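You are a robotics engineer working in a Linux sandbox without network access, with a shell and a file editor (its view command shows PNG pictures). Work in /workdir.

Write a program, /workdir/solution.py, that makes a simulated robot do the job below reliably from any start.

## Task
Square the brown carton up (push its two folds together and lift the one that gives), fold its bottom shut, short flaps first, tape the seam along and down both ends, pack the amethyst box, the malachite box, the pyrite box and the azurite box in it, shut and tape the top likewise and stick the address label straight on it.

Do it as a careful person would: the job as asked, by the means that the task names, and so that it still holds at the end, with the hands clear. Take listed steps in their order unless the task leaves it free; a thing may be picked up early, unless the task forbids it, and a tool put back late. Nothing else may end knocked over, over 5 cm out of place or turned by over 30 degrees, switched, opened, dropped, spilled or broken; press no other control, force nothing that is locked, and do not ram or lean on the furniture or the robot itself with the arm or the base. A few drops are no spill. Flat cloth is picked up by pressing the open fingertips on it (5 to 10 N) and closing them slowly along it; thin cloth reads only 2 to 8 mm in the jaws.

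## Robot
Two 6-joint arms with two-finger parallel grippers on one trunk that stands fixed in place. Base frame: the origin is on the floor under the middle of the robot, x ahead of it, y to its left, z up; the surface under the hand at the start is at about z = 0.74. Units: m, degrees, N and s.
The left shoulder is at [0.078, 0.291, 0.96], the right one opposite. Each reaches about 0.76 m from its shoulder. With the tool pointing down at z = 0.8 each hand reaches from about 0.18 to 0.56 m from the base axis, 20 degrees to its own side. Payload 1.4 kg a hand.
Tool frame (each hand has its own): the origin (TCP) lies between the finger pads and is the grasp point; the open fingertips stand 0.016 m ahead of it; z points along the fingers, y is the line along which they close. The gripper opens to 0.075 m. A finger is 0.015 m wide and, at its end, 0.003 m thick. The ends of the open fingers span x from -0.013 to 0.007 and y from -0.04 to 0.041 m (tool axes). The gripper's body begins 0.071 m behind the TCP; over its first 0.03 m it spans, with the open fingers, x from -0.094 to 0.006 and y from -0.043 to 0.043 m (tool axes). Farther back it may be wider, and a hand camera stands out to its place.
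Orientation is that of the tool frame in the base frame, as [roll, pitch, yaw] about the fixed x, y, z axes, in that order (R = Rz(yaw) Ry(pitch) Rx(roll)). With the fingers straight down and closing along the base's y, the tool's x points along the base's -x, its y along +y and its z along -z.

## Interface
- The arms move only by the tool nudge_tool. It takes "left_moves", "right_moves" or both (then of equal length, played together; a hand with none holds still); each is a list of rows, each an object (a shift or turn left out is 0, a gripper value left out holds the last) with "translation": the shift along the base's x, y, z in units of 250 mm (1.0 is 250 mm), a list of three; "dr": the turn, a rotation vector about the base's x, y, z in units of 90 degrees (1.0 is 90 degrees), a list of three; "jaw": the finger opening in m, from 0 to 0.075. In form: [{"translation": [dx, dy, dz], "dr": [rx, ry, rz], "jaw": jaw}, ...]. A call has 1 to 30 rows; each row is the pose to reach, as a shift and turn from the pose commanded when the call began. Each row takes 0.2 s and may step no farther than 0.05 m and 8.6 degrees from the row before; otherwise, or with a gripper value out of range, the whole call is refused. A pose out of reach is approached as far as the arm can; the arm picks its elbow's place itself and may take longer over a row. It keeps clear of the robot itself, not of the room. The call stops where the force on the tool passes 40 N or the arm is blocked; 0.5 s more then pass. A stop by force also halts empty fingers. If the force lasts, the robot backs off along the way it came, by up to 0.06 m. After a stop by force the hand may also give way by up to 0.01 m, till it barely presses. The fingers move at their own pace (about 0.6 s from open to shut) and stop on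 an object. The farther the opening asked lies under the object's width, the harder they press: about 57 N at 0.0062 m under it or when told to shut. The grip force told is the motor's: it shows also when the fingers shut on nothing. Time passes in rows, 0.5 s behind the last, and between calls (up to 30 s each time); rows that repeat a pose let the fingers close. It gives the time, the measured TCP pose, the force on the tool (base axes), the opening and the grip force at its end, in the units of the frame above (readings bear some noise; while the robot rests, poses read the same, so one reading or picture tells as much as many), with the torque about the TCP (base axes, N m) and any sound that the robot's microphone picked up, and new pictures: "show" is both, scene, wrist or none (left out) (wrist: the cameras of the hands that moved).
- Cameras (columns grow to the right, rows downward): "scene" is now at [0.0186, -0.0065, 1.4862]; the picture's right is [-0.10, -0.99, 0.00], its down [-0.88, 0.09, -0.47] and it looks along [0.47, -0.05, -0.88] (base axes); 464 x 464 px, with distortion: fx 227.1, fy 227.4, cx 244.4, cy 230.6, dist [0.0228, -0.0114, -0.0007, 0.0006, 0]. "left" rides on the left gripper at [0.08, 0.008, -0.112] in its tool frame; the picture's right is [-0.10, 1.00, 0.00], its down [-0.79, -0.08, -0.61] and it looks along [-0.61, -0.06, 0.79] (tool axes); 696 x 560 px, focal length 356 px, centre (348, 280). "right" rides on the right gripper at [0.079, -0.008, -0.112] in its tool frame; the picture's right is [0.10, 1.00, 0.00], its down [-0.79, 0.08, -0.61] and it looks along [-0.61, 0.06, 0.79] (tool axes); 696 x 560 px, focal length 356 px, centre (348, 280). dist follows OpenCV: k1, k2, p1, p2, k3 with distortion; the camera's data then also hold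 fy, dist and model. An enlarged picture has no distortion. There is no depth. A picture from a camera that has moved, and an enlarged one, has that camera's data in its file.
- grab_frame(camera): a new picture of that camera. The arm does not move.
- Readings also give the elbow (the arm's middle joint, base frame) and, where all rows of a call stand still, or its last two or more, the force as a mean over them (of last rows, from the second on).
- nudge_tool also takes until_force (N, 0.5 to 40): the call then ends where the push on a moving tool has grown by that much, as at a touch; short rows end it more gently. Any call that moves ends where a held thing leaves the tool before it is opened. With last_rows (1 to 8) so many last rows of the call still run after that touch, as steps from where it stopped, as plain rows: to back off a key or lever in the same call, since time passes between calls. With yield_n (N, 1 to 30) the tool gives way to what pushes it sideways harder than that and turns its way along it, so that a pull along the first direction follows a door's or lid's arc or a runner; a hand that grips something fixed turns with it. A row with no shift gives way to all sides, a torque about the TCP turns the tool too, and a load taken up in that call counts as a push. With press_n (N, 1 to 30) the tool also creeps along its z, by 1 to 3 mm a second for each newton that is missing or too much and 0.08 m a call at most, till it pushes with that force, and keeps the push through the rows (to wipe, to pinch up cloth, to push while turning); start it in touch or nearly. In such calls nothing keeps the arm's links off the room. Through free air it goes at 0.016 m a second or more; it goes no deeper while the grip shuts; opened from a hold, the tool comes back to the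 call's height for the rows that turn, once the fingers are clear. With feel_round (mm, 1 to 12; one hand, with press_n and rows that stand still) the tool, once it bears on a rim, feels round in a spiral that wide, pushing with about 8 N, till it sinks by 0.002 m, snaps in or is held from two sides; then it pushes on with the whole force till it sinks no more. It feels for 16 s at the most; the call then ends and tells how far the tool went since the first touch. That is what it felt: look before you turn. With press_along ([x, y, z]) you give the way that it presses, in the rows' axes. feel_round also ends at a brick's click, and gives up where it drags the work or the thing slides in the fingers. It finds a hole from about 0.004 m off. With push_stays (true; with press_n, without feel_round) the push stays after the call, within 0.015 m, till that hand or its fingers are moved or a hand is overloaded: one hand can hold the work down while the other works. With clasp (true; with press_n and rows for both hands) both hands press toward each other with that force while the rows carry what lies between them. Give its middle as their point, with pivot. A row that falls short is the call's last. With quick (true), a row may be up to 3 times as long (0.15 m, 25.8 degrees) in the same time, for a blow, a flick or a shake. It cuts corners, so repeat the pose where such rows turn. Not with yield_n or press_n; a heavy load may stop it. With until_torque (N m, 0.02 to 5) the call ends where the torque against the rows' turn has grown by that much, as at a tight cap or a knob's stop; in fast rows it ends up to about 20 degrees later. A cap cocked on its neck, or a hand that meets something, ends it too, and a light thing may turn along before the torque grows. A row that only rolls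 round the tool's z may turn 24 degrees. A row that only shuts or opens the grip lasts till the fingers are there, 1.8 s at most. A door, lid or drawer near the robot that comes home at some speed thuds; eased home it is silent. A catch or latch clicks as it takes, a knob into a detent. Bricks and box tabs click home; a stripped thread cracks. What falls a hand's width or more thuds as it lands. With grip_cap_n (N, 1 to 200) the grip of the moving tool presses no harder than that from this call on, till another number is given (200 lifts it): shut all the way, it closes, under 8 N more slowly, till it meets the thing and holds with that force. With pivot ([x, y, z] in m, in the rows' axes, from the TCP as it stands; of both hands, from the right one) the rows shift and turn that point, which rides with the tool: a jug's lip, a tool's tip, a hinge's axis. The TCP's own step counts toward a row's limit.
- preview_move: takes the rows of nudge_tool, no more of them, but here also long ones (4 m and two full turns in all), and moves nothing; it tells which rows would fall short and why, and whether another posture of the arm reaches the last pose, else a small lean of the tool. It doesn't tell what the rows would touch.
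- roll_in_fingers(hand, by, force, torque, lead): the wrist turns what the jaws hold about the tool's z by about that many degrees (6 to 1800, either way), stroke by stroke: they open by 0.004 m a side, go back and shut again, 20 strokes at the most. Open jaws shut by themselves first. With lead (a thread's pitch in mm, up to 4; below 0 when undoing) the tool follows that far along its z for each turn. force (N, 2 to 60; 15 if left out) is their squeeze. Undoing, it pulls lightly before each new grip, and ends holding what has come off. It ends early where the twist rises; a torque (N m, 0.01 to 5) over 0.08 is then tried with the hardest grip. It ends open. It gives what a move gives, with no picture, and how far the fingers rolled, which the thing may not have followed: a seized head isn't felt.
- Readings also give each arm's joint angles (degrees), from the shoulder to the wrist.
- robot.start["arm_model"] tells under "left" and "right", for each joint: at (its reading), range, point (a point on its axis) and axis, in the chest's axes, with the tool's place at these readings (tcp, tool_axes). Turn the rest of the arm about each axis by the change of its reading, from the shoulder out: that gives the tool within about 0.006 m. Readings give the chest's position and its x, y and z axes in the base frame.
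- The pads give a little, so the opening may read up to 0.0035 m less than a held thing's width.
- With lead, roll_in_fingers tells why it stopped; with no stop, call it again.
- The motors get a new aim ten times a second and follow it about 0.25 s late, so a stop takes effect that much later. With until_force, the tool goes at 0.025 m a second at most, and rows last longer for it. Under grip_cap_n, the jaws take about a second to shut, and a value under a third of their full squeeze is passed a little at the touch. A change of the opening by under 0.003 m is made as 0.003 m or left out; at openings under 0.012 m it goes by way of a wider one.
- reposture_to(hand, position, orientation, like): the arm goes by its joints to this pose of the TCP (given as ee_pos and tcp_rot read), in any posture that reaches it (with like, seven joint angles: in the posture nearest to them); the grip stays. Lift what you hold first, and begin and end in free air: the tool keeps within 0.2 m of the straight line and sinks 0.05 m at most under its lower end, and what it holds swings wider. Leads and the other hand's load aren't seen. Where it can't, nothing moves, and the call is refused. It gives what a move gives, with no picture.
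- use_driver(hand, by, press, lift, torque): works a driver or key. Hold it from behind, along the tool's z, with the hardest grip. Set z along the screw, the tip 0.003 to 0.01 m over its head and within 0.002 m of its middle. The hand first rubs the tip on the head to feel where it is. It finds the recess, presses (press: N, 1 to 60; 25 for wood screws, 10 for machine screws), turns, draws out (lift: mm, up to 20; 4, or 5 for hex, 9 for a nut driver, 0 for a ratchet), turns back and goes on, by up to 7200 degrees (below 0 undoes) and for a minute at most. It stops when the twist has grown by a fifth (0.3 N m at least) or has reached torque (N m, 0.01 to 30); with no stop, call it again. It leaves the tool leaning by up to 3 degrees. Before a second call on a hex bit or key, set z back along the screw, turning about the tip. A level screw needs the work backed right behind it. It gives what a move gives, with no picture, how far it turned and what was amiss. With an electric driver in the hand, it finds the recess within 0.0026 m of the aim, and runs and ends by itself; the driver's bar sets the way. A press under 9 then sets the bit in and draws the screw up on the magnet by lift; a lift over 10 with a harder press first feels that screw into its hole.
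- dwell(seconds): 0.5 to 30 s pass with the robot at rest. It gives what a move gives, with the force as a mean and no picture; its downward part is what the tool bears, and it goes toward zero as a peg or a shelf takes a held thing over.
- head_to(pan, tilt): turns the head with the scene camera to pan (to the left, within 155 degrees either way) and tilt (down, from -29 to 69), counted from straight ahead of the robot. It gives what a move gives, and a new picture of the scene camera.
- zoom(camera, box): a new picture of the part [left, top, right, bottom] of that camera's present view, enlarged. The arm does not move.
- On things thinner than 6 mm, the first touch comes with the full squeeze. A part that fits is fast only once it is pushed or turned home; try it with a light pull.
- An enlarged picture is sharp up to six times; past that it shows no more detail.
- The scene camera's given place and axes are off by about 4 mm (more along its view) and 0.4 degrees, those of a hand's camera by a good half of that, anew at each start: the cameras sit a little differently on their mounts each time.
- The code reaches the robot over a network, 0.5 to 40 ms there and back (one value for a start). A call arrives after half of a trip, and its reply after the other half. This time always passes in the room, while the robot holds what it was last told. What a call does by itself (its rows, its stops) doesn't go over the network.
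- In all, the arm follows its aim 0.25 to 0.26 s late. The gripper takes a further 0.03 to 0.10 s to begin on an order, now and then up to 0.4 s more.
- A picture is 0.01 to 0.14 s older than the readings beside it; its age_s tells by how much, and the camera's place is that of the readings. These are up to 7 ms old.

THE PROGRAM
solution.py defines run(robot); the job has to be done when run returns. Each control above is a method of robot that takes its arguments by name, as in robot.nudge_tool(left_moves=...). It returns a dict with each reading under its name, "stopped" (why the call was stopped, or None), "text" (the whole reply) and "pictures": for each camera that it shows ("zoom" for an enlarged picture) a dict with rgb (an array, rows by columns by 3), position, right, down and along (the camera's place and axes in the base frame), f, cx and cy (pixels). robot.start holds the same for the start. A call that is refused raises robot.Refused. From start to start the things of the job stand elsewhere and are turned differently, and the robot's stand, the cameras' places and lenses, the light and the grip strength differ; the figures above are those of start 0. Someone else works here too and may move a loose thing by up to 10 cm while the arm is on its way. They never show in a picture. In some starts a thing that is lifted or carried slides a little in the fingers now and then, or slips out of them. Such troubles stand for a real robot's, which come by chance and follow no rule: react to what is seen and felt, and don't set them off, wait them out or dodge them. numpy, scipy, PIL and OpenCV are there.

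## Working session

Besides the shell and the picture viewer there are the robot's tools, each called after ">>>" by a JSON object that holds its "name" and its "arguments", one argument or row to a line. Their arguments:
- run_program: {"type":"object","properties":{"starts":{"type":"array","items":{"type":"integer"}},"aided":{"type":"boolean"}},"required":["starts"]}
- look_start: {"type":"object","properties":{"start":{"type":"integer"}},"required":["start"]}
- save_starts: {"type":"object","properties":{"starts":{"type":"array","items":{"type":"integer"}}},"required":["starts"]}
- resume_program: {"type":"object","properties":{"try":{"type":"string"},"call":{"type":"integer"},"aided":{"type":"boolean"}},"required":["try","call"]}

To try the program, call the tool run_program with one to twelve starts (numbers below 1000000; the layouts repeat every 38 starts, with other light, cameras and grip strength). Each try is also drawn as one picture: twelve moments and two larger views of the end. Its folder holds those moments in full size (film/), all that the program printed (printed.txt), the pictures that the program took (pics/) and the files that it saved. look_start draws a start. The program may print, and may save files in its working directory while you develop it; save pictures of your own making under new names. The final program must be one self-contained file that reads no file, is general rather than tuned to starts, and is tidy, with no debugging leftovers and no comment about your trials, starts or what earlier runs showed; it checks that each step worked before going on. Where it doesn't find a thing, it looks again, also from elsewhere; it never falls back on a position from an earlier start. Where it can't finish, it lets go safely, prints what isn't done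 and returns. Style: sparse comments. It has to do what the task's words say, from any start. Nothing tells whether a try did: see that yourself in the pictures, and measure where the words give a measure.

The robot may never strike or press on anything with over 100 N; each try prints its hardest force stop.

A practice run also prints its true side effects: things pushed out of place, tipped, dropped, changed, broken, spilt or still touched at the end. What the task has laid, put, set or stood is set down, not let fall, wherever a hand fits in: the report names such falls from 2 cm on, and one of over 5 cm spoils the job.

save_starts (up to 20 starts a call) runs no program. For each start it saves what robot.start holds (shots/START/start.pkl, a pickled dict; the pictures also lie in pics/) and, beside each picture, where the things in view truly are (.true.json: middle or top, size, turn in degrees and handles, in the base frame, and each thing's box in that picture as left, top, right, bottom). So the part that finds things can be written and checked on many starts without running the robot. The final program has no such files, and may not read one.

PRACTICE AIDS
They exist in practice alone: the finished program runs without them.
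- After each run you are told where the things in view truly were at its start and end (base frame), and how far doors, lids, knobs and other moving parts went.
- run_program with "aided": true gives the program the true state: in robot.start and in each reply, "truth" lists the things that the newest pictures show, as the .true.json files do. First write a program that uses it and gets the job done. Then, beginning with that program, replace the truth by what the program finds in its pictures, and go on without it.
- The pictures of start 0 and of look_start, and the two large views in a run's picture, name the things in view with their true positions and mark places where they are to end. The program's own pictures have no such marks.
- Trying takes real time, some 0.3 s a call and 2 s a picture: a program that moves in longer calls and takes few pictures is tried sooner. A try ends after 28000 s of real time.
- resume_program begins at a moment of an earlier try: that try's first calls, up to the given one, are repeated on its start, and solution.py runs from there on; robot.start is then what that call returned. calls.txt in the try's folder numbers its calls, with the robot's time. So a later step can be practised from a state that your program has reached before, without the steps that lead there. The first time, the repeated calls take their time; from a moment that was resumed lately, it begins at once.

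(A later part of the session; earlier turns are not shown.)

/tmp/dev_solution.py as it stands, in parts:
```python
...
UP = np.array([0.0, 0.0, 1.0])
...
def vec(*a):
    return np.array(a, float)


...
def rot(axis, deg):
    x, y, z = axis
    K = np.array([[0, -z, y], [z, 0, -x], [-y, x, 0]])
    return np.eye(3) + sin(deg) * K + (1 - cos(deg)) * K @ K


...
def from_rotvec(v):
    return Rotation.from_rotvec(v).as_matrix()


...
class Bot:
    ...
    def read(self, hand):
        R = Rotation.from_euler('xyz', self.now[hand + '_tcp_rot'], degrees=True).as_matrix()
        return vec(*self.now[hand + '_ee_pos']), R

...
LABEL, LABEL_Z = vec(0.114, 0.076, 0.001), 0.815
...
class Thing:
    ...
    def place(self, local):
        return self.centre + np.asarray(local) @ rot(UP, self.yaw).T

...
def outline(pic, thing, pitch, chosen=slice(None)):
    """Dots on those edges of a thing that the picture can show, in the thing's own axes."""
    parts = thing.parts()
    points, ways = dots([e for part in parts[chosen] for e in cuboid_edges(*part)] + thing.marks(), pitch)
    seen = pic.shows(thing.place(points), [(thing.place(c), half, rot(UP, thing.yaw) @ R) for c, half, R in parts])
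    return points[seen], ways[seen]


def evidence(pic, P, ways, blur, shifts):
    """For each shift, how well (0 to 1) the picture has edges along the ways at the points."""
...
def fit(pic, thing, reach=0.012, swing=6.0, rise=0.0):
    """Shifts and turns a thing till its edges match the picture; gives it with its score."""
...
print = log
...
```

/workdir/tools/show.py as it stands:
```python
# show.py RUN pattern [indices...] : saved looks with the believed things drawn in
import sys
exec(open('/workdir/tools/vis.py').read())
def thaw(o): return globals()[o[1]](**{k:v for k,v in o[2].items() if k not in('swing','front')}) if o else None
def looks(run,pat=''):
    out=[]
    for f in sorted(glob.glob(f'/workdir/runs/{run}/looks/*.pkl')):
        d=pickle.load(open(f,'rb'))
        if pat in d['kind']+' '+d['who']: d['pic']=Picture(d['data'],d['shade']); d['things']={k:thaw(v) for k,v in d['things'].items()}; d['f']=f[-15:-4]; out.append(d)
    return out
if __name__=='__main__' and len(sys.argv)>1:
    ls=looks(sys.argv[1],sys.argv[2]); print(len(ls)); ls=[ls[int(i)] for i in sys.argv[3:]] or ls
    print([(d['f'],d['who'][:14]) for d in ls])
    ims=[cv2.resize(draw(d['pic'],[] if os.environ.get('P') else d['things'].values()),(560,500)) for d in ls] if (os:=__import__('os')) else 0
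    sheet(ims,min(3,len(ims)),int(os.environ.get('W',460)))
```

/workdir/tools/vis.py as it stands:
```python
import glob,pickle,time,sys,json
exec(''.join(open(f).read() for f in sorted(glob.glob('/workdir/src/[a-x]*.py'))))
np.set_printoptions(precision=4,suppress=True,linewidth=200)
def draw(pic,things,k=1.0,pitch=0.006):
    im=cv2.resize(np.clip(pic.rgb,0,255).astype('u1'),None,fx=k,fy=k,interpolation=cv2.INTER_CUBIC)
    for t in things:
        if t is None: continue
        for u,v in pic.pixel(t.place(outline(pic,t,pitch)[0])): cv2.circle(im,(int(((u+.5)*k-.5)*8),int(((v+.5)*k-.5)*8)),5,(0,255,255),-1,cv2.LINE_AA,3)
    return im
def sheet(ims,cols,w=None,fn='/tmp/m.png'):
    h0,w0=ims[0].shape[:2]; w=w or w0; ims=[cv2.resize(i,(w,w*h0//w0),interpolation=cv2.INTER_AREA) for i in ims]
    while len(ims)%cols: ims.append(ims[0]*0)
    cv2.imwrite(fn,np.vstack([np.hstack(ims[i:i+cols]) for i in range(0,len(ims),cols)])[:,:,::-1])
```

```bash
cd /workdir && for s in 13 19 29 9 3; do echo "## $s"; grep -A8 "== 16" runs/096_start$s/log.txt | cut -c1-160; grep -E "take_label|lay_label" runs/096_start$s/moves.txt | head -12 | cut -c1-150; done; for s in 2 8 33 34 5 21; do echo "## 093 $s"; grep -A5 "== 16" runs/093_start$s/log.txt | cut -c1-160; grep -E "take_label" runs/093_start$s/moves.txt | tail -8 | cut -c1-100; done
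```

```text
## 13
== 16 stick_label t=1203.9
   plan [370 -190 0] 20 -1
  1210 see hover<take_by_ends<slide<s up[367 -75] y8 s0 sc0.41 err[-1 -1] C[362 -70 790] y-83 t90 W88 B90/90/?/? T103/101/91/91
  1220 see slide<straighten<take_labe up[371 -186] y18 s0 sc0.45 err[-1 0] C[367 -182 790] y-72 t90 W88 B90/90/?/? T102/101/91/91
   label 0.85 [6 1 4] -1
  1245 see lay_label<stick_label up[373 -220] y14 s0 sc0.40 err[-1 -2] C[368 -215 790] y-76 t90 W88 B90/?/90/90 T102/?/91/91
  1245 see lay_label<stick_label up[373 -220] y14 s0 sc0.44 err[-1 -2] C[368 -215 790] y-76 t90 W88 B90/?/90/90 T102/?/91/91
   blob [218 206 317 124] [94 279 68 222]
   blob [40 142 28 41] [40 160 26 128]
1205 travel<travel<park<take_label< l[146 479 928] e[-1 -5 -3] w35 r[144 -490 933] e[-1 1 2] w75   y-83 t90 W? B?/?/?/? T?/101/?/? 
1217 slide<straighten<take_label<st l[339 -82 792] e[-4 18 -14] w0 r[408 -289 791] e[6 -7 -3] w0  C[367 -182 790] y-72 t90 W88 B90/90/?/90 T102/101/91
1225 travel<travel<park<take_label< l[150 483 928] e[3 -1 -3] w0 r[147 -489 929] e[2 2 -2] w0  C[367 -182 790] y-72 t90 W? B?/90/?/90 T102/101/91/91 
1229 travel<travel<take_label<stick l[439 60 846] e[-2 -0 -0] w30  C[367 -182 790] y-72 t90 W88 B90/?/90/90 T102/?/91/91 
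1230 take_label<stick_label l[448 61 823] e[-3 -0 1] w30  C[367 -182 790] y-72 t90 W88 B90/?/90/90 T102/?/91/91 
1231 settle<take_label<stick_label l[451 60 821] e[0 -1 0] w30  C[367 -182 790] y-72 t90 W88 B90/?/90/90 T102/?/91/91 
1232 take_label<stick_label l[469 64 829] e[1 0 -1] w30  C[367 -182 790] y-72 t90 W88 B90/?/90/90 T102/?/91/91 
1234 take_label<stick_label l[515 61 809] e[6 -5 8] w30  C[367 -182 834] y-72 t90 W88 B90/?/90/90 T102/101/91/91 
1236 grip<take_label<stick_label l[512 59 816] e[2 -8 15] w9  C[367 -182 834] y-72 t90 W88 B90/?/90/90 T102/101/91/91 
1241 take_label<stick_label l[376 67 870] e[-9 9 -48] w5  C[367 -182 790] y-72 t90 W88 B90/?/90/90 T102/?/91/91 
1245 travel<travel<lay_label<stick_ l[358 -87 838] e[-26 72 -91] w3  C[368 -215 790] y-76 t90 W88 B90/?/90/90 T102/?/91/91 
1247 travel<travel<lay_label<stick_ l[359 -97 833] e[-28 97 -91] w3  C[368 -216 790] y-76 t90 W88 B90/?/90/90 T102/?/91/91 
## 19
== 16 stick_label t=1183.7
   plan [368 -105 0] 3 1
   label 0.84 [0 -8 -10] -2
  1203 see lay_label<stick_label up[373 -79] y5 s0 sc0.17 err[40 128] C[330 -211 790] y-87 t90 W90 B90/?/90/90 T98/?/91/91
  1203 see lay_label<stick_label up[308 -206] y2 s0 sc0.43 err[-25 2] C[330 -211 790] y-87 t90 W90 B90/?/90/90 T98/?/91/91
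   blob [-0 -11 32 53] [-8 12 -6 -41]
   twist 0.0
  1234 see stick_label up[306 -224] y-1 s0 sc0.37 err[-26 4] C[328 -231 790] y-91 t90 W? B?/?/90/90 T98/93/90/91
  1234 see stick_label up[307 -224] y-2 s0 sc0.42 err[-25 4] C[328 -231 790] y-91 t90 W? B?/?/90/90 T98/93/90/91
1185 travel<travel<park<take_label< l[148 487 933] e[5 2 2] w35 r[151 -482 931] e[3 4 -0] w75  C[365 -111 790] y-87 t90 W? B?/90/?/? T?/94/?/91 
1188 travel<travel<take_label<stick l[445 173 846] e[3 1 -0] w30  C[365 -111 790] y-87 t90 W90 B90/?/90/90 T98/?/91/91 
1189 take_label<stick_label l[452 167 822] e[1 -0 1] w30  C[365 -111 790] y-87 t90 W90 B90/?/90/90 T98/?/91/91 
1190 take_label<stick_label l[466 157 818] e[3 1 1] w30  C[365 -111 790] y-87 t90 W90 B90/?/90/90 T98/?/91/91 
1191 settle<take_label<stick_label l[463 156 817] e[1 0 0] w30  C[365 -111 790] y-87 t90 W90 B90/?/90/90 T98/?/91/91 
1193 take_label<stick_label l[500 137 796] e[1 2 8] w30  C[365 -111 790] y-87 t90 W90 B90/?/90/90 T98/?/91/91 
1195 grip<take_label<stick_label l[503 133 803] e[4 -2 15] w9  C[365 -111 790] y-87 t90 W90 B90/?/90/90 T98/?/91/91 
1200 take_label<stick_label l[364 206 858] e[-27 8 -46] w5  C[365 -111 790] y-87 t90 W90 B90/?/90/90 T98/?/91/91 
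1203 travel<travel<lay_label<stick_ l[406 -29 877] e[18 54 -53] w4  C[330 -211 790] y-87 t90 W90 B90/?/90/90 T98/?/91/91 
1206 travel<travel<lay_label<stick_ l[391 -106 874] e[61 76 -51] w18  C[328 -223 790] y-90 t90 W90 B90/?/90/? T98/94/91/91 
1209 lay_label<stick_label l[406 -114 866] e[76 50 18] w26  C[328 -228 790] y-90 t90 W90 B90/?/90/? T98/94/91/91 
1210 press_label<lay_label<stick_la r[149 -484 978] e[2 2 -3] w75  C[328 -228 790] y-90 t90 W90 B90/?/90/? T98/94/91/91 
## 29
== 16 stick_label t=1136.0
   plan [310 -210 0] 30 -1
  1142 see hover<take_by_ends<slide<s up[343 -157] y-1 s0 sc0.47 err[-0 -2] C[347 -157 790] y-91 t90 W89 B90/90/?/? T103/101/91/91
  1151 see slide<straighten<take_labe up[312 -204] y30 s0 sc0.43 err[0 -2] C[315 -204 790] y-60 t90 W89 B90/90/?/? T103/101/91/91
   label 0.77 [13 7 -18] 4
  1178 see lay_label<stick_label up[309 -207] y32 s0 sc0.50 err[1 -3] C[312 -206 790] y-59 t90 W89 B90/?/90/? T103/101/91/91
   blob [18 40 47 84] [-11 57 -8 38]
   twist 0.0
  1208 see stick_label up[308 -206] y31 s0 sc0.44 err[-0 -2] C[312 -206 790] y-59 t90 W? B?/?/90/90 T102/101/91/91
1137 travel<travel<park<take_label< l[137 482 930] e[3 -1 -1] w35 r[142 -489 932] e[0 2 2] w75  C[347 -157 790] y-91 t90 W? B?/90/?/90 T?/101/91/91 
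1148 slide<straighten<take_label<st l[259 -106 785] e[-9 22 -22] w0 r[364 -302 792] e[6 -8 -3] w0  C[315 -204 790] y-60 t90 W89 B90/90/90/? T103/101/9
1156 travel<travel<park<take_label< l[136 483 928] e[1 0 -2] w0 r[139 -489 930] e[-3 1 -1] w0  C[315 -204 790] y-60 t90 W? B?/90/?/90 T103/101/91/91 
1162 travel<travel<take_label<stick l[428 -0 848] e[1 -1 2] w30  C[315 -204 834] y-60 t90 W89 B90/?/90/90 T103/101/91/91 
1162 take_label<stick_label l[438 1 824] e[1 -2 2] w30  C[315 -204 834] y-60 t90 W89 B90/?/90/90 T103/101/91/91 
1163 settle<take_label<stick_label l[437 3 820] e[0 -0 -1] w30  C[315 -204 834] y-60 t90 W89 B90/?/90/90 T103/101/91/91 
1164 take_label<stick_label l[461 9 806] e[-1 0 -2] w30  C[315 -204 834] y-60 t90 W89 B90/?/90/90 T103/101/91/91 
1166 take_label<stick_label l[502 15 796] e[0 -8 16] w30  C[315 -204 790] y-60 t90 W89 B90/?/90/? T103/101/91/91 
1168 grip<take_label<stick_label l[498 12 803] e[-4 -12 24] w9  C[315 -204 790] y-60 t90 W89 B90/?/90/? T103/101/91/91 
1173 take_label<stick_label l[386 -2 851] e[0 17 -46] w5  C[314 -204 834] y-59 t90 W89 B90/?/90/90 T103/101/91/91 
1178 travel<travel<lay_label<stick_ l[319 -175 927] e[-1 3 -6] w0  C[312 -206 790] y-59 t90 W89 B90/?/90/? T103/101/91/91 
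1178 settle<lay_label<stick_label l[321 -176 930] e[1 2 -2] w0  C[312 -206 790] y-59 t90 W89 B90/?/90/? T103/101/91/91 
## 9
== 16 stick_label t=1219.3
   plan [400 -240 0] 20 -1
  1226 see hover<take_by_ends<slide<s up[340 -135] y1 s0 sc0.44 err[-2 -3] C[349 -125 790] y-89 t90 W90 B90/90/?/? T100/99/91/91
  1235 see slide<straighten<take_labe up[402 -234] y19 s0 sc0.43 err[0 -4] C[409 -223 790] y-71 t90 W90 B90/90/?/? T100/98/91/91
   label 0.81 [-7 2 1] 1
  1262 see lay_label<stick_label up[403 -235] y18 s0 sc0.46 err[0 -4] C[410 -224 790] y-72 t90 W90 B90/?/90/? T100/98/91/91
   blob [87 101 325 197] [-39 185 -51 61]
   blob [10 3 10 90] [5 45 9 -43]
  TROUBLE: the label is not in the fingers
1220 travel<travel<park<take_label< l[136 479 931] e[2 -2 -0] w35 r[140 -501 931] e[1 -1 1] w75  C[349 -125 790] y-89 t90 W? B?/90/?/90 T?/99/91/91 
1232 slide<straighten<take_label<st l[368 -128 792] e[-4 22 -15] w0 r[438 -342 789] e[6 -11 -5] w0  C[409 -223 790] y-71 t90 W90 B90/90/90/? T100/98/9
1241 travel<travel<park<take_label< l[135 484 931] e[2 3 -0] w0 r[140 -498 931] e[1 2 0] w0  C[409 -224 790] y-71 t90 W? B?/90/?/90 T100/98/91/91 
1246 travel<travel<take_label<stick l[424 -7 846] e[-1 3 -0] w30  C[409 -224 790] y-71 t90 W90 B90/?/90/90 T100/?/91/91 
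1247 take_label<stick_label l[434 -7 823] e[-1 1 2] w30  C[409 -224 790] y-71 t90 W90 B90/?/90/90 T100/?/91/91 
1248 take_label<stick_label l[438 -2 826] e[-1 2 -1] w30  C[409 -224 790] y-71 t90 W90 B90/?/90/90 T100/?/91/91 
1248 settle<take_label<stick_label l[439 -6 828] e[-1 -1 1] w30  C[409 -224 790] y-71 t90 W90 B90/?/90/90 T100/?/91/91 
1251 take_label<stick_label l[476 -1 806] e[-4 -5 8] w30  C[409 -224 790] y-71 t90 W90 B90/?/90/90 T100/?/91/91 
1252 grip<take_label<stick_label l[482 -1 823] e[1 -6 25] w0  C[410 -224 790] y-72 t90 W90 B90/?/90/90 T100/?/91/91 
1258 take_label<stick_label l[360 -22 910] e[0 1 -6] w0  C[410 -224 790] y-72 t90 W90 B90/?/90/90 T100/?/91/91 
1262 travel<travel<lay_label<stick_ l[414 -210 933] e[-1 -0 1] w0  C[410 -224 790] y-72 t90 W90 B90/?/90/? T100/98/91/91 
1263 travel<travel<lay_label<stick_ l[415 -211 925] e[-1 -0 -2] w0  C[410 -224 790] y-72 t90 W90 B90/?/90/? T100/98/91/91 
## 3
== 16 stick_label t=1130.1
   plan [340 -135 0] 20 -1
  1136 see hover<take_by_ends<slide<s up[367 -105] y3 s0 sc0.45 err[0 -1] C[360 -99 790] y-88 t90 W89 B90/90/?/? T103/104/91/91
  1144 see slide<straighten<take_labe up[346 -131] y19 s0 sc0.49 err[-0 -2] C[339 -124 790] y-72 t90 W89 B90/90/?/? T103/104/91/91
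   label 0.9 [-6 -4 7] -1
  1170 see lay_label<stick_label up[346 -132] y18 s0 sc0.51 err[-0 -3] C[339 -124 790] y-72 t90 W89 B90/?/90/? T103/104/91/91
   blob [7 -1 49 111] [-17 52 -15 -23]
   twist 2.0
  1202 see stick_label up[347 -132] y18 s0 sc0.47 err[-1 -2] C[341 -125 790] y-72 t90 W? B?/?/?/90 T?/103/?/91
1131 travel<travel<park<take_label< l[152 481 932] e[3 0 1] w35 r[152 -497 932] e[-1 -1 1] w75  C[360 -99 790] y-88 t90 W? B?/90/?/? T?/104/?/91 
1142 slide<straighten<take_label<st l[311 -27 788] e[-3 17 -16] w0 r[381 -237 790] e[7 -9 -4] w0  C[339 -124 790] y-72 t90 W89 B90/90/90/? T103/104/91
1149 travel<travel<park<take_label< l[150 478 926] e[2 -3 -5] w0 r[153 -495 930] e[0 1 -1] w0  C[339 -124 790] y-72 t90 W? B?/90/?/90 T?/104/91/91 
1154 travel<travel<take_label<stick l[526 19 843] e[-1 -2 -3] w30  C[339 -124 834] y-72 t90 W89 B90/?/90/90 T103/104/91/91 
1155 take_label<stick_label l[535 22 820] e[-2 0 -1] w30  C[339 -124 834] y-72 t90 W89 B90/?/90/90 T103/104/91/91 
1156 take_label<stick_label l[540 18 826] e[-2 -1 -7] w30  C[339 -124 834] y-72 t90 W89 B90/?/90/90 T103/104/91/91 
1157 settle<take_label<stick_label l[542 18 834] e[1 -2 1] w30  C[339 -124 834] y-72 t90 W89 B90/?/90/90 T103/104/91/91 
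1159 take_label<stick_label l[585 19 812] e[1 0 8] w30  C[339 -124 834] y-72 t90 W89 B90/?/90/90 T103/104/91/91 
1161 grip<take_label<stick_label l[588 18 827] e[3 -1 22] w0  C[339 -124 834] y-72 t90 W89 B90/?/90/90 T103/104/91/91 
1166 take_label<stick_label l[464 22 925] e[3 1 2] w0  C[339 -124 790] y-72 t90 W89 B90/?/90/? T103/104/91/91 
1170 travel<travel<lay_label<stick_ l[363 -106 936] e[4 1 4] w0  C[339 -124 790] y-72 t90 W89 B90/?/90/? T103/104/91/91 
1170 settle<lay_label<stick_label l[358 -107 931] e[-1 0 -1] w0  C[339 -124 790] y-72 t90 W89 B90/?/90/? T103/104/91/91 
## 093 2
== 16 stick_label t=1104.0
   plan [451 -39 0] 3 1
   label 0.82 [-6 2 2] 1
  1123 see lay_label<stick_label up[450 -39] y3 s0 sc0.40 err[-2 -2] C[443 -42 790] y-87 t90 W90 B90/?/90/? T102/103/91/91
   twist -2.2
  1156 see stick_label up[452 -38] y4 s0 sc0.42 err  y-87 t90 W? B?/?/?/? T?/?/?/?
1109 travel<travel<take_label<stick l[591 262 845] e[-2 -3 -1] w30  C[443 -42 790] y-87 t90 W90 B90/
1110 take_label<stick_label l[601 259 821] e[-2 -2 -0] w30  C[443 -42 790] y-87 t90 W90 B90/?/90/90 
1110 settle<take_label<stick_label l[603 261 821] e[1 -1 -0] w30  C[443 -42 790] y-87 t90 W90 B90/?/
1111 take_label<stick_label l[611 260 819] e[2 2 1] w30  C[443 -42 790] y-87 t90 W90 B90/?/90/90 T10
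1112 settle<take_label<stick_label l[610 258 819] e[1 -0 1] w30  C[443 -42 790] y-87 t90 W90 B90/?/9
1113 take_label<stick_label l[636 250 819] e[-0 0 1] w30  C[443 -42 790] y-87 t90 W90 B90/?/90/90 T1
1115 grip<take_label<stick_label l[640 252 832] e[4 2 13] w0  C[443 -42 790] y-87 t90 W90 B90/?/90/9
1119 take_label<stick_label l[531 280 916] e[2 -1 -2] w0  C[443 -42 790] y-87 t90 W90 B90/?/90/90 T1
## 093 8
== 16 stick_label t=1125.8
   plan [398 -72 0] 2 1
   label 0.77 [3 8 4] 3
  1146 see lay_label<stick_label up[400 -72] y3 s0 sc0.42 err[-2 0] C[394 -75 790] y-87 t90 W88 B90/?/90/? T99/100/91/91
   twist -2.8
  1177 see stick_label up[401 -72] y2 s0 sc0.44 err  y-88 t90 W? B?/?/?/? T?/100/?/?
1131 travel<travel<take_label<stick l[565 151 849] e[1 -4 3] w30  C[394 -75 790] y-87 t90 W88 B90/?/
1132 take_label<stick_label l[574 150 821] e[-0 -4 -0] w30  C[394 -75 790] y-87 t90 W88 B90/?/90/90 
1132 settle<take_label<stick_label l[577 153 824] e[3 -1 3] w30  C[394 -75 790] y-87 t90 W88 B90/?/9
1133 take_label<stick_label l[592 156 824] e[2 -0 4] w30  C[394 -75 790] y-87 t90 W88 B90/?/90/90 T9
1134 settle<take_label<stick_label l[589 154 821] e[0 -2 0] w30  C[394 -75 790] y-87 t90 W88 B90/?/9
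1136 take_label<stick_label l[618 154 821] e[1 -0 0] w30  C[393 -75 834] y-87 t90 W88 B90/?/90/90 T9
1137 grip<take_label<stick_label l[625 152 837] e[7 -2 16] w0  C[394 -75 838] y-87 t90 W88 B90/?/90/
1142 take_label<stick_label l[508 165 917] e[2 1 -3] w0  C[394 -75 790] y-87 t90 W88 B90/?/90/90 T99
## 093 33
== 16 stick_label t=1344.5
   plan [397 -69 0] -4 1
   label 0.71 [-1 12 23] 5
  1365 see lay_label<stick_label up[398 -69] y-3 s0 sc0.40 err[0 2] C[393 -73 790] y-94 t90 W87 B90/?/90/? T100/99/90/90
   twist -2.4
  1396 see stick_label up[400 -70] y-4 s0 sc0.41 err  y-95 t90 W? B?/?/?/? T?/99/?/?
1345 travel<travel<park<take_label< l[151 499 931] e[2 -2 -0] w35 r[152 -483 933] e[-0 2 2] w75   y-
1349 travel<travel<take_label<stick l[523 172 848] e[2 -1 2] w30  C[393 -73 790] y-94 t90 W87 B90/?/
1350 take_label<stick_label l[530 171 822] e[-1 -2 1] w30  C[393 -73 790] y-94 t90 W87 B90/?/90/90 T
1351 take_label<stick_label l[542 179 836] e[-1 1 -3] w30  C[393 -73 790] y-94 t90 W87 B90/?/90/90 T
1352 settle<take_label<stick_label l[544 177 839] e[1 -1 -0] w30  C[393 -73 790] y-94 t90 W87 B90/?/
1353 take_label<stick_label l[569 178 840] e[-2 -3 1] w30  C[393 -73 790] y-94 t90 W87 B90/?/90/90 T
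1355 grip<take_label<stick_label l[577 173 858] e[6 -7 18] w0  C[393 -73 790] y-94 t90 W87 B90/?/90/
1359 take_label<stick_label l[461 168 939] e[1 -2 -1] w0  C[393 -73 790] y-94 t90 W87 B90/?/90/90 T1
## 093 34
== 16 stick_label t=1051.9
   plan [440 -120 0] 0 1
  1058 see hover<take_by_ends<straigh up[438 -71] y6 s0 sc0.51 err[-0 -1] C[434 -69 790] y-85 t90 W89 B90/90/?/? T100/103/90/91
  1066 see straighten<take_label<stic up[442 -115] y1 s0 sc0.46 err[0 -1] C[437 -113 790] y-90 t90 W89 B90/90/?/? T100/103/90/91
   label 0.73 [-8 -1 15] 0
  1092 see lay_label<stick_label up[441 -115] y1 s0 sc0.42 err[-0 -1] C[437 -113 790] y-90 t90 W89 B90/?/90/90 T100/103/90/91
1071 travel<travel<park<take_label< l[148 493 926] e[-1 0 -5] w0 r[150 -486 930] e[3 3 -1] w0  C[437
1076 travel<travel<take_label<stick l[563 10 842] e[-4 3 -4] w30  C[437 -113 834] y-90 t90 W89 B90/?
1077 take_label<stick_label l[570 7 818] e[-7 1 -3] w30  C[437 -113 834] y-90 t90 W89 B90/?/90/90 T1
1078 settle<take_label<stick_label l[579 5 825] e[2 -1 4] w30  C[437 -113 834] y-90 t90 W89 B90/?/90
1079 take_label<stick_label l[584 3 832] e[2 -1 -0] w30  C[437 -113 834] y-90 t90 W89 B90/?/90/90 T1
1080 take_label<stick_label l[612 -1 835] e[3 -2 4] w30  C[437 -113 834] y-90 t90 W89 B90/?/90/90 T1
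1082 grip<take_label<stick_label l[616 -6 851] e[6 -7 19] w0  C[437 -113 834] y-90 t90 W89 B90/?/90/
1086 take_label<stick_label l[504 11 929] e[5 -1 -3] w0  C[437 -113 790] y-90 t90 W89 B90/?/90/90 T1
## 093 5
== 16 stick_label t=1124.2
   plan [340 -110 0] 20 -1
  1130 see hover<take_by_ends<straigh up[362 -109] y5 s0 sc0.46 err[-0 -1] C[362 -102 790] y-86 t90 W87 B90/90/?/? T100/101/91/91
  1139 see straighten<take_label<stic up[345 -111] y16 s0 sc0.46 err[1 -3] C[345 -102 790] y-74 t90 W87 B90/90/?/? T99/101/91/91
   label 0.8 [-15 9 13] 2
  1164 see lay_label<stick_label up[345 -111] y16 s0 sc0.50 err[1 -3] C[345 -102 790] y-74 t90 W87 B90/?/90/? T99/101/91/91
1319 travel<travel<take_label<stick l[482 68 846] e[-2 1 0] w30  C[345 -102 834] y-74 t90 W87 B90/?/
1320 take_label<stick_label l[492 70 822] e[-2 1 1] w30  C[345 -102 834] y-74 t90 W87 B90/?/90/90 T9
1320 settle<take_label<stick_label l[495 68 822] e[1 -1 1] w30  C[345 -102 834] y-74 t90 W87 B90/?/9
1321 take_label<stick_label l[494 77 823] e[1 -2 -6] w30  C[345 -102 834] y-74 t90 W87 B90/?/90/90 T
1322 settle<take_label<stick_label l[494 78 831] e[1 -1 2] w30  C[345 -102 834] y-74 t90 W87 B90/?/9
1323 take_label<stick_label l[520 87 836] e[-0 1 7] w30  C[345 -102 834] y-74 t90 W87 B90/?/90/90 T9
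1325 grip<take_label<stick_label l[520 87 836] e[-0 0 7] w0  C[345 -102 834] y-74 t90 W87 B90/?/90/9
1330 take_label<stick_label l[414 59 929] e[0 1 1] w0  C[345 -102 790] y-74 t90 W87 B90/?/90/? T99/1
## 093 21
== 16 stick_label t=1225.5
   plan [389 -116 0] 3 1
   label 0.73 [-25 14 20] 1
  1244 see lay_label<stick_label up[390 -117] y3 s0 sc0.45 err[-0 -1] C[394 -110 790] y-87 t90 W89 B90/?/90/? T108/101/91/91
  TROUBLE: the label is not in the fingers
  1256 see recognise<recover up[389 -116] y3 s0 sc0.46 err[-1 0] C[394 -110 790] y-87 t90 W? B?/?/?/90 T?/101/?/91
1266 travel<travel<take_label<stick l[552 154 849] e[-2 -1 3] w30  C[394 -110 790] y-87 t90 W89 B90/
1267 take_label<stick_label l[558 146 823] e[-4 -2 2] w30  C[394 -110 790] y-87 t90 W89 B90/?/90/90 
1267 settle<take_label<stick_label l[563 148 821] e[1 -0 -0] w30  C[394 -110 790] y-87 t90 W89 B90/?
1268 take_label<stick_label l[564 150 822] e[1 -1 -6] w30  C[394 -110 790] y-87 t90 W89 B90/?/90/90 
1269 settle<take_label<stick_label l[564 150 831] e[2 -1 3] w30  C[394 -110 790] y-87 t90 W89 B90/?/
1270 take_label<stick_label l[584 136 836] e[-1 1 7] w30  C[394 -110 790] y-87 t90 W89 B90/?/90/90 T
1272 grip<take_label<stick_label l[588 134 845] e[2 -1 16] w0  C[394 -110 790] y-87 t90 W89 B90/?/90
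1277 take_label<stick_label l[496 199 930] e[0 -2 2] w0  C[394 -110 790] y-87 t90 W89 B90/?/90/? T10
```

```bash
cd /workdir && cat > /tmp/lab.py <<'E'
import sys; sys.argv=sys.argv[:1]
exec(open('/workdir/tools/show.py').read())
from scipy.optimize import minimize
ims=[]
for run in ['093_start2','093_start8','093_start33','093_start34','093_start5','093_start21','096_start13','096_start19','096_start29','096_start9','096_start3']:
    for d in looks(run,'left look_from<take_label')[:2] or looks(run,'take_label')[:0]:
        pic=d['pic']; seen,sc=fit(pic,d['things']['label'],0.018,10,0.014)
        pts,ways=outline(pic,seen,0.004)
        c=UP*LABEL_Z
        def pose(x):
            R=rot(UP,seen.yaw)@from_rotvec(x[3:]*np.pi/180); return seen.centre+c+x[:3]/1000,R
        def cost(x,bl):
            o,R=pose(x); return -evidence(pic,o+(pts-c)@R.T,ways@R.T,bl,np.zeros((1,3)))[0]
        x=np.zeros(6)
        for bl in (0.0015,0.0007,0.0003):
            x=minimize(cost,x,args=(bl,),method='Nelder-Mead',options=dict(initial_simplex=x+np.vstack([np.zeros(6),np.eye(6)*2*bl/0.001]),maxfev=900)).x
        o,R=pose(x); e=o+R@vec(-0.057,0,0)-seen.place((-0.057,0,LABEL_Z))
        print(run,d['f'],'sc',round(sc,2),round(-cost(x,0.0003),2),'tilt',np.round(x[3:],1),'edge err',np.round(e@rot(UP,seen.yaw)*1000,1),'z',round(seen.centre[2]*1000))
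        ims.append(draw(pic,[seen]))
sheet(ims[:12],4,400)
E
python3 /tmp/lab.py
```

```text
Traceback (most recent call last):
  File "/tmp/lab.py", line 20, in <module>
    sheet(ims[:12],4,400)
    ~~~~~^^^^^^^^^^^^^^^^
  File "<string>", line 11, in sheet
IndexError: list index out of range
```

```bash
cd /workdir && sed -i "s/for d in looks(run,'left look_from<take_label')\[:2\] or looks(run,'take_label')\[:0\]:/for d in looks(run,'left take_label')[:2]:/" /tmp/lab.py && python3 /tmp/lab.py
```

```text
093_start2 01110.2_103 sc 0.82 0.87 tilt [ 0.  -1.5 -1.1] edge err [ 2.8  1.5 -1.8] z 2
093_start8 01132.4_099 sc 0.77 0.89 tilt [ 0.3 -2.4 -2.1] edge err [ 0.6  0.9 -0.3] z 4
093_start33 01350.1_122 sc 0.71 0.8 tilt [-0.  -2.4 -2.9] edge err [ 6.3  2.7 -2.1] z 23
093_start34 01077.8_093 sc 0.73 0.9 tilt [ 1.1 -3.4 -1.8] edge err [ 5.8  2.3 -3.5] z 15
093_start5 01149.5_103 sc 0.8 0.89 tilt [-3.4 -1.9  0.5] edge err [10.3 -3.8 -6.1] z 13
093_start5 01192.7_112 sc 0.8 0.9 tilt [-2.8 -1.3  0.4] edge err [ 6.7 -2.3 -3.5] z 12
093_start21 01231.1_118 sc 0.73 0.8 tilt [ 0.7 -0.5  0.1] edge err [-1.7 -0.9  0.7] z 20
093_start21 01267.4_127 sc 0.81 0.91 tilt [-0.8 -3.5 -2.5] edge err [ 6.6  2.3 -3.7] z 12
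096_start13 01230.9_134 sc 0.85 0.91 tilt [ 1.3 -1.6  1. ] edge err [ 1.5 -0.4 -1.3] z 4
096_start19 01188.9_126 sc 0.84 0.87 tilt [0.3 1.  0.5] edge err [-1.7 -0.8  1.1] z -10
096_start29 01163.1_117 sc 0.77 0.89 tilt [-2.5  2.1 -1.6] edge err [-13.3   5.2  10.5] z -18
096_start9 01246.8_130 sc 0.81 0.91 tilt [-2.3  0.2 -0.5] edge err [ 0.5 -0.7 -0.5] z 1
096_start3 01155.2_121 sc 0.9 0.91 tilt [ 0.6 -0.3  0.3] edge err [ 0.8 -0.3 -0.6] z 7
```

View /tmp/m.png

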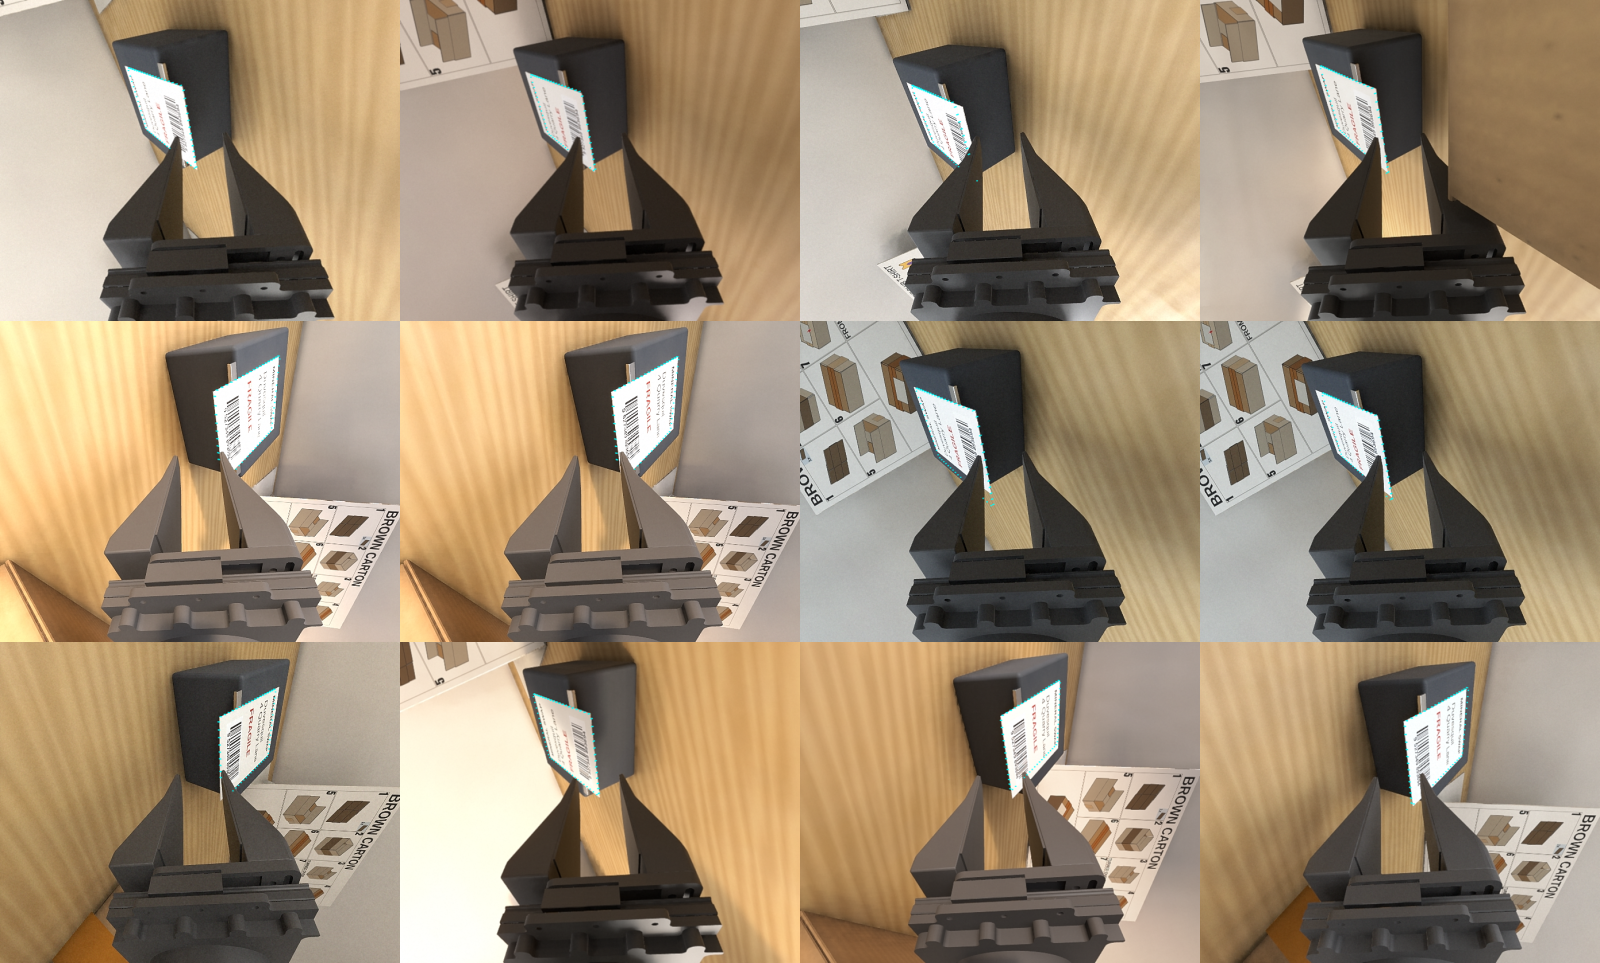

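```bash
cd /workdir && sed -n '/== 16/,$p' runs/096_start9/log.txt | cut -c1-120 | tail -12; grep -h "stuck" runs/09[3-6]_start*/log.txt; cat /tmp/dry1.txt /tmp/dry2.txt
```

```text
  1325 see recognise<recover up[403 -234] y18 s0 sc0.39 err[0 -3] C[410 -224 790] y-72 t90 W? B?/?/?/? T100/98/91/91
  TROUBLE: not found: label
  1372 see recognise<recover up[403 -235] y18 s0 sc0.45 err[0 -4] C[410 -224 790] y-72 t90 W? B?/?/?/? T100/98/91/91
  1372 see recognise<recover up[403 -235] y17 s0 sc0.45 err[1 -4] C[410 -224 790] y-72 t90 W? B?/?/?/? T100/98/91/91
  1372 see recognise<recover up[403 -234] y18 s0 sc0.39 err[0 -3] C[410 -224 790] y-72 t90 W? B?/?/?/? T100/98/91/91
  TROUBLE: not found: label
  1418 see recognise<recover up[403 -235] y18 s0 sc0.45 err[1 -4] C[410 -224 790] y-72 t90 W? B?/?/?/? T100/98/91/91
  1418 see recognise<recover up[403 -235] y18 s0 sc0.45 err[1 -4] C[410 -224 790] y-72 t90 W? B?/?/?/? T100/98/91/91
  1418 see recognise<recover up[402 -234] y18 s0 sc0.40 err[-0 -3] C[410 -224 790] y-72 t90 W? B?/?/?/? T100/98/91/91
  TROUBLE: not found: label
FAILED Trouble('gave up')
C[410 -224 790] y-72 t90 W? B?/?/?/? T100/98/91/91
   stuck ('[16 -5 27]', -92)
   stuck ('[22 -13 27]', -90)
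   stuck ('[25 -9 27]', 90)
   stuck ('[23 -6 27]', 90)
   stuck ('[16 4 27]', -90)
   stuck None
   stuck None
   stuck None
   stuck None
   stuck ('[297 32 27]', -88)
   stuck None
   stuck None
   stuck None
   stuck None
   stuck None
   stuck ('[20 15 27]', -90)
0 gun [ 534 -539    5] edge 0.2 spot [ 0.35 -0.13] 36s 
     reach left lay_label<stick_label (-3, [71, 29, 122, -25, 99, -83])
1 gun [ 516 -538    3] edge 0.25 spot [ 0.37 -0.07] 35s
2 gun [ 599 -492   11] edge 0.35 spot [ 0.43 -0.06] 37s
19 gun [ 450 -550   20] edge 0.2 spot [ 0.37 -0.1 ] 35s
20 gun [ 594 -474   -7] edge 0.25 spot [ 0.37 -0.09] 37s
21 gun [ 589 -500    7] edge 0.3 spot [ 0.39 -0.12] 37s
```

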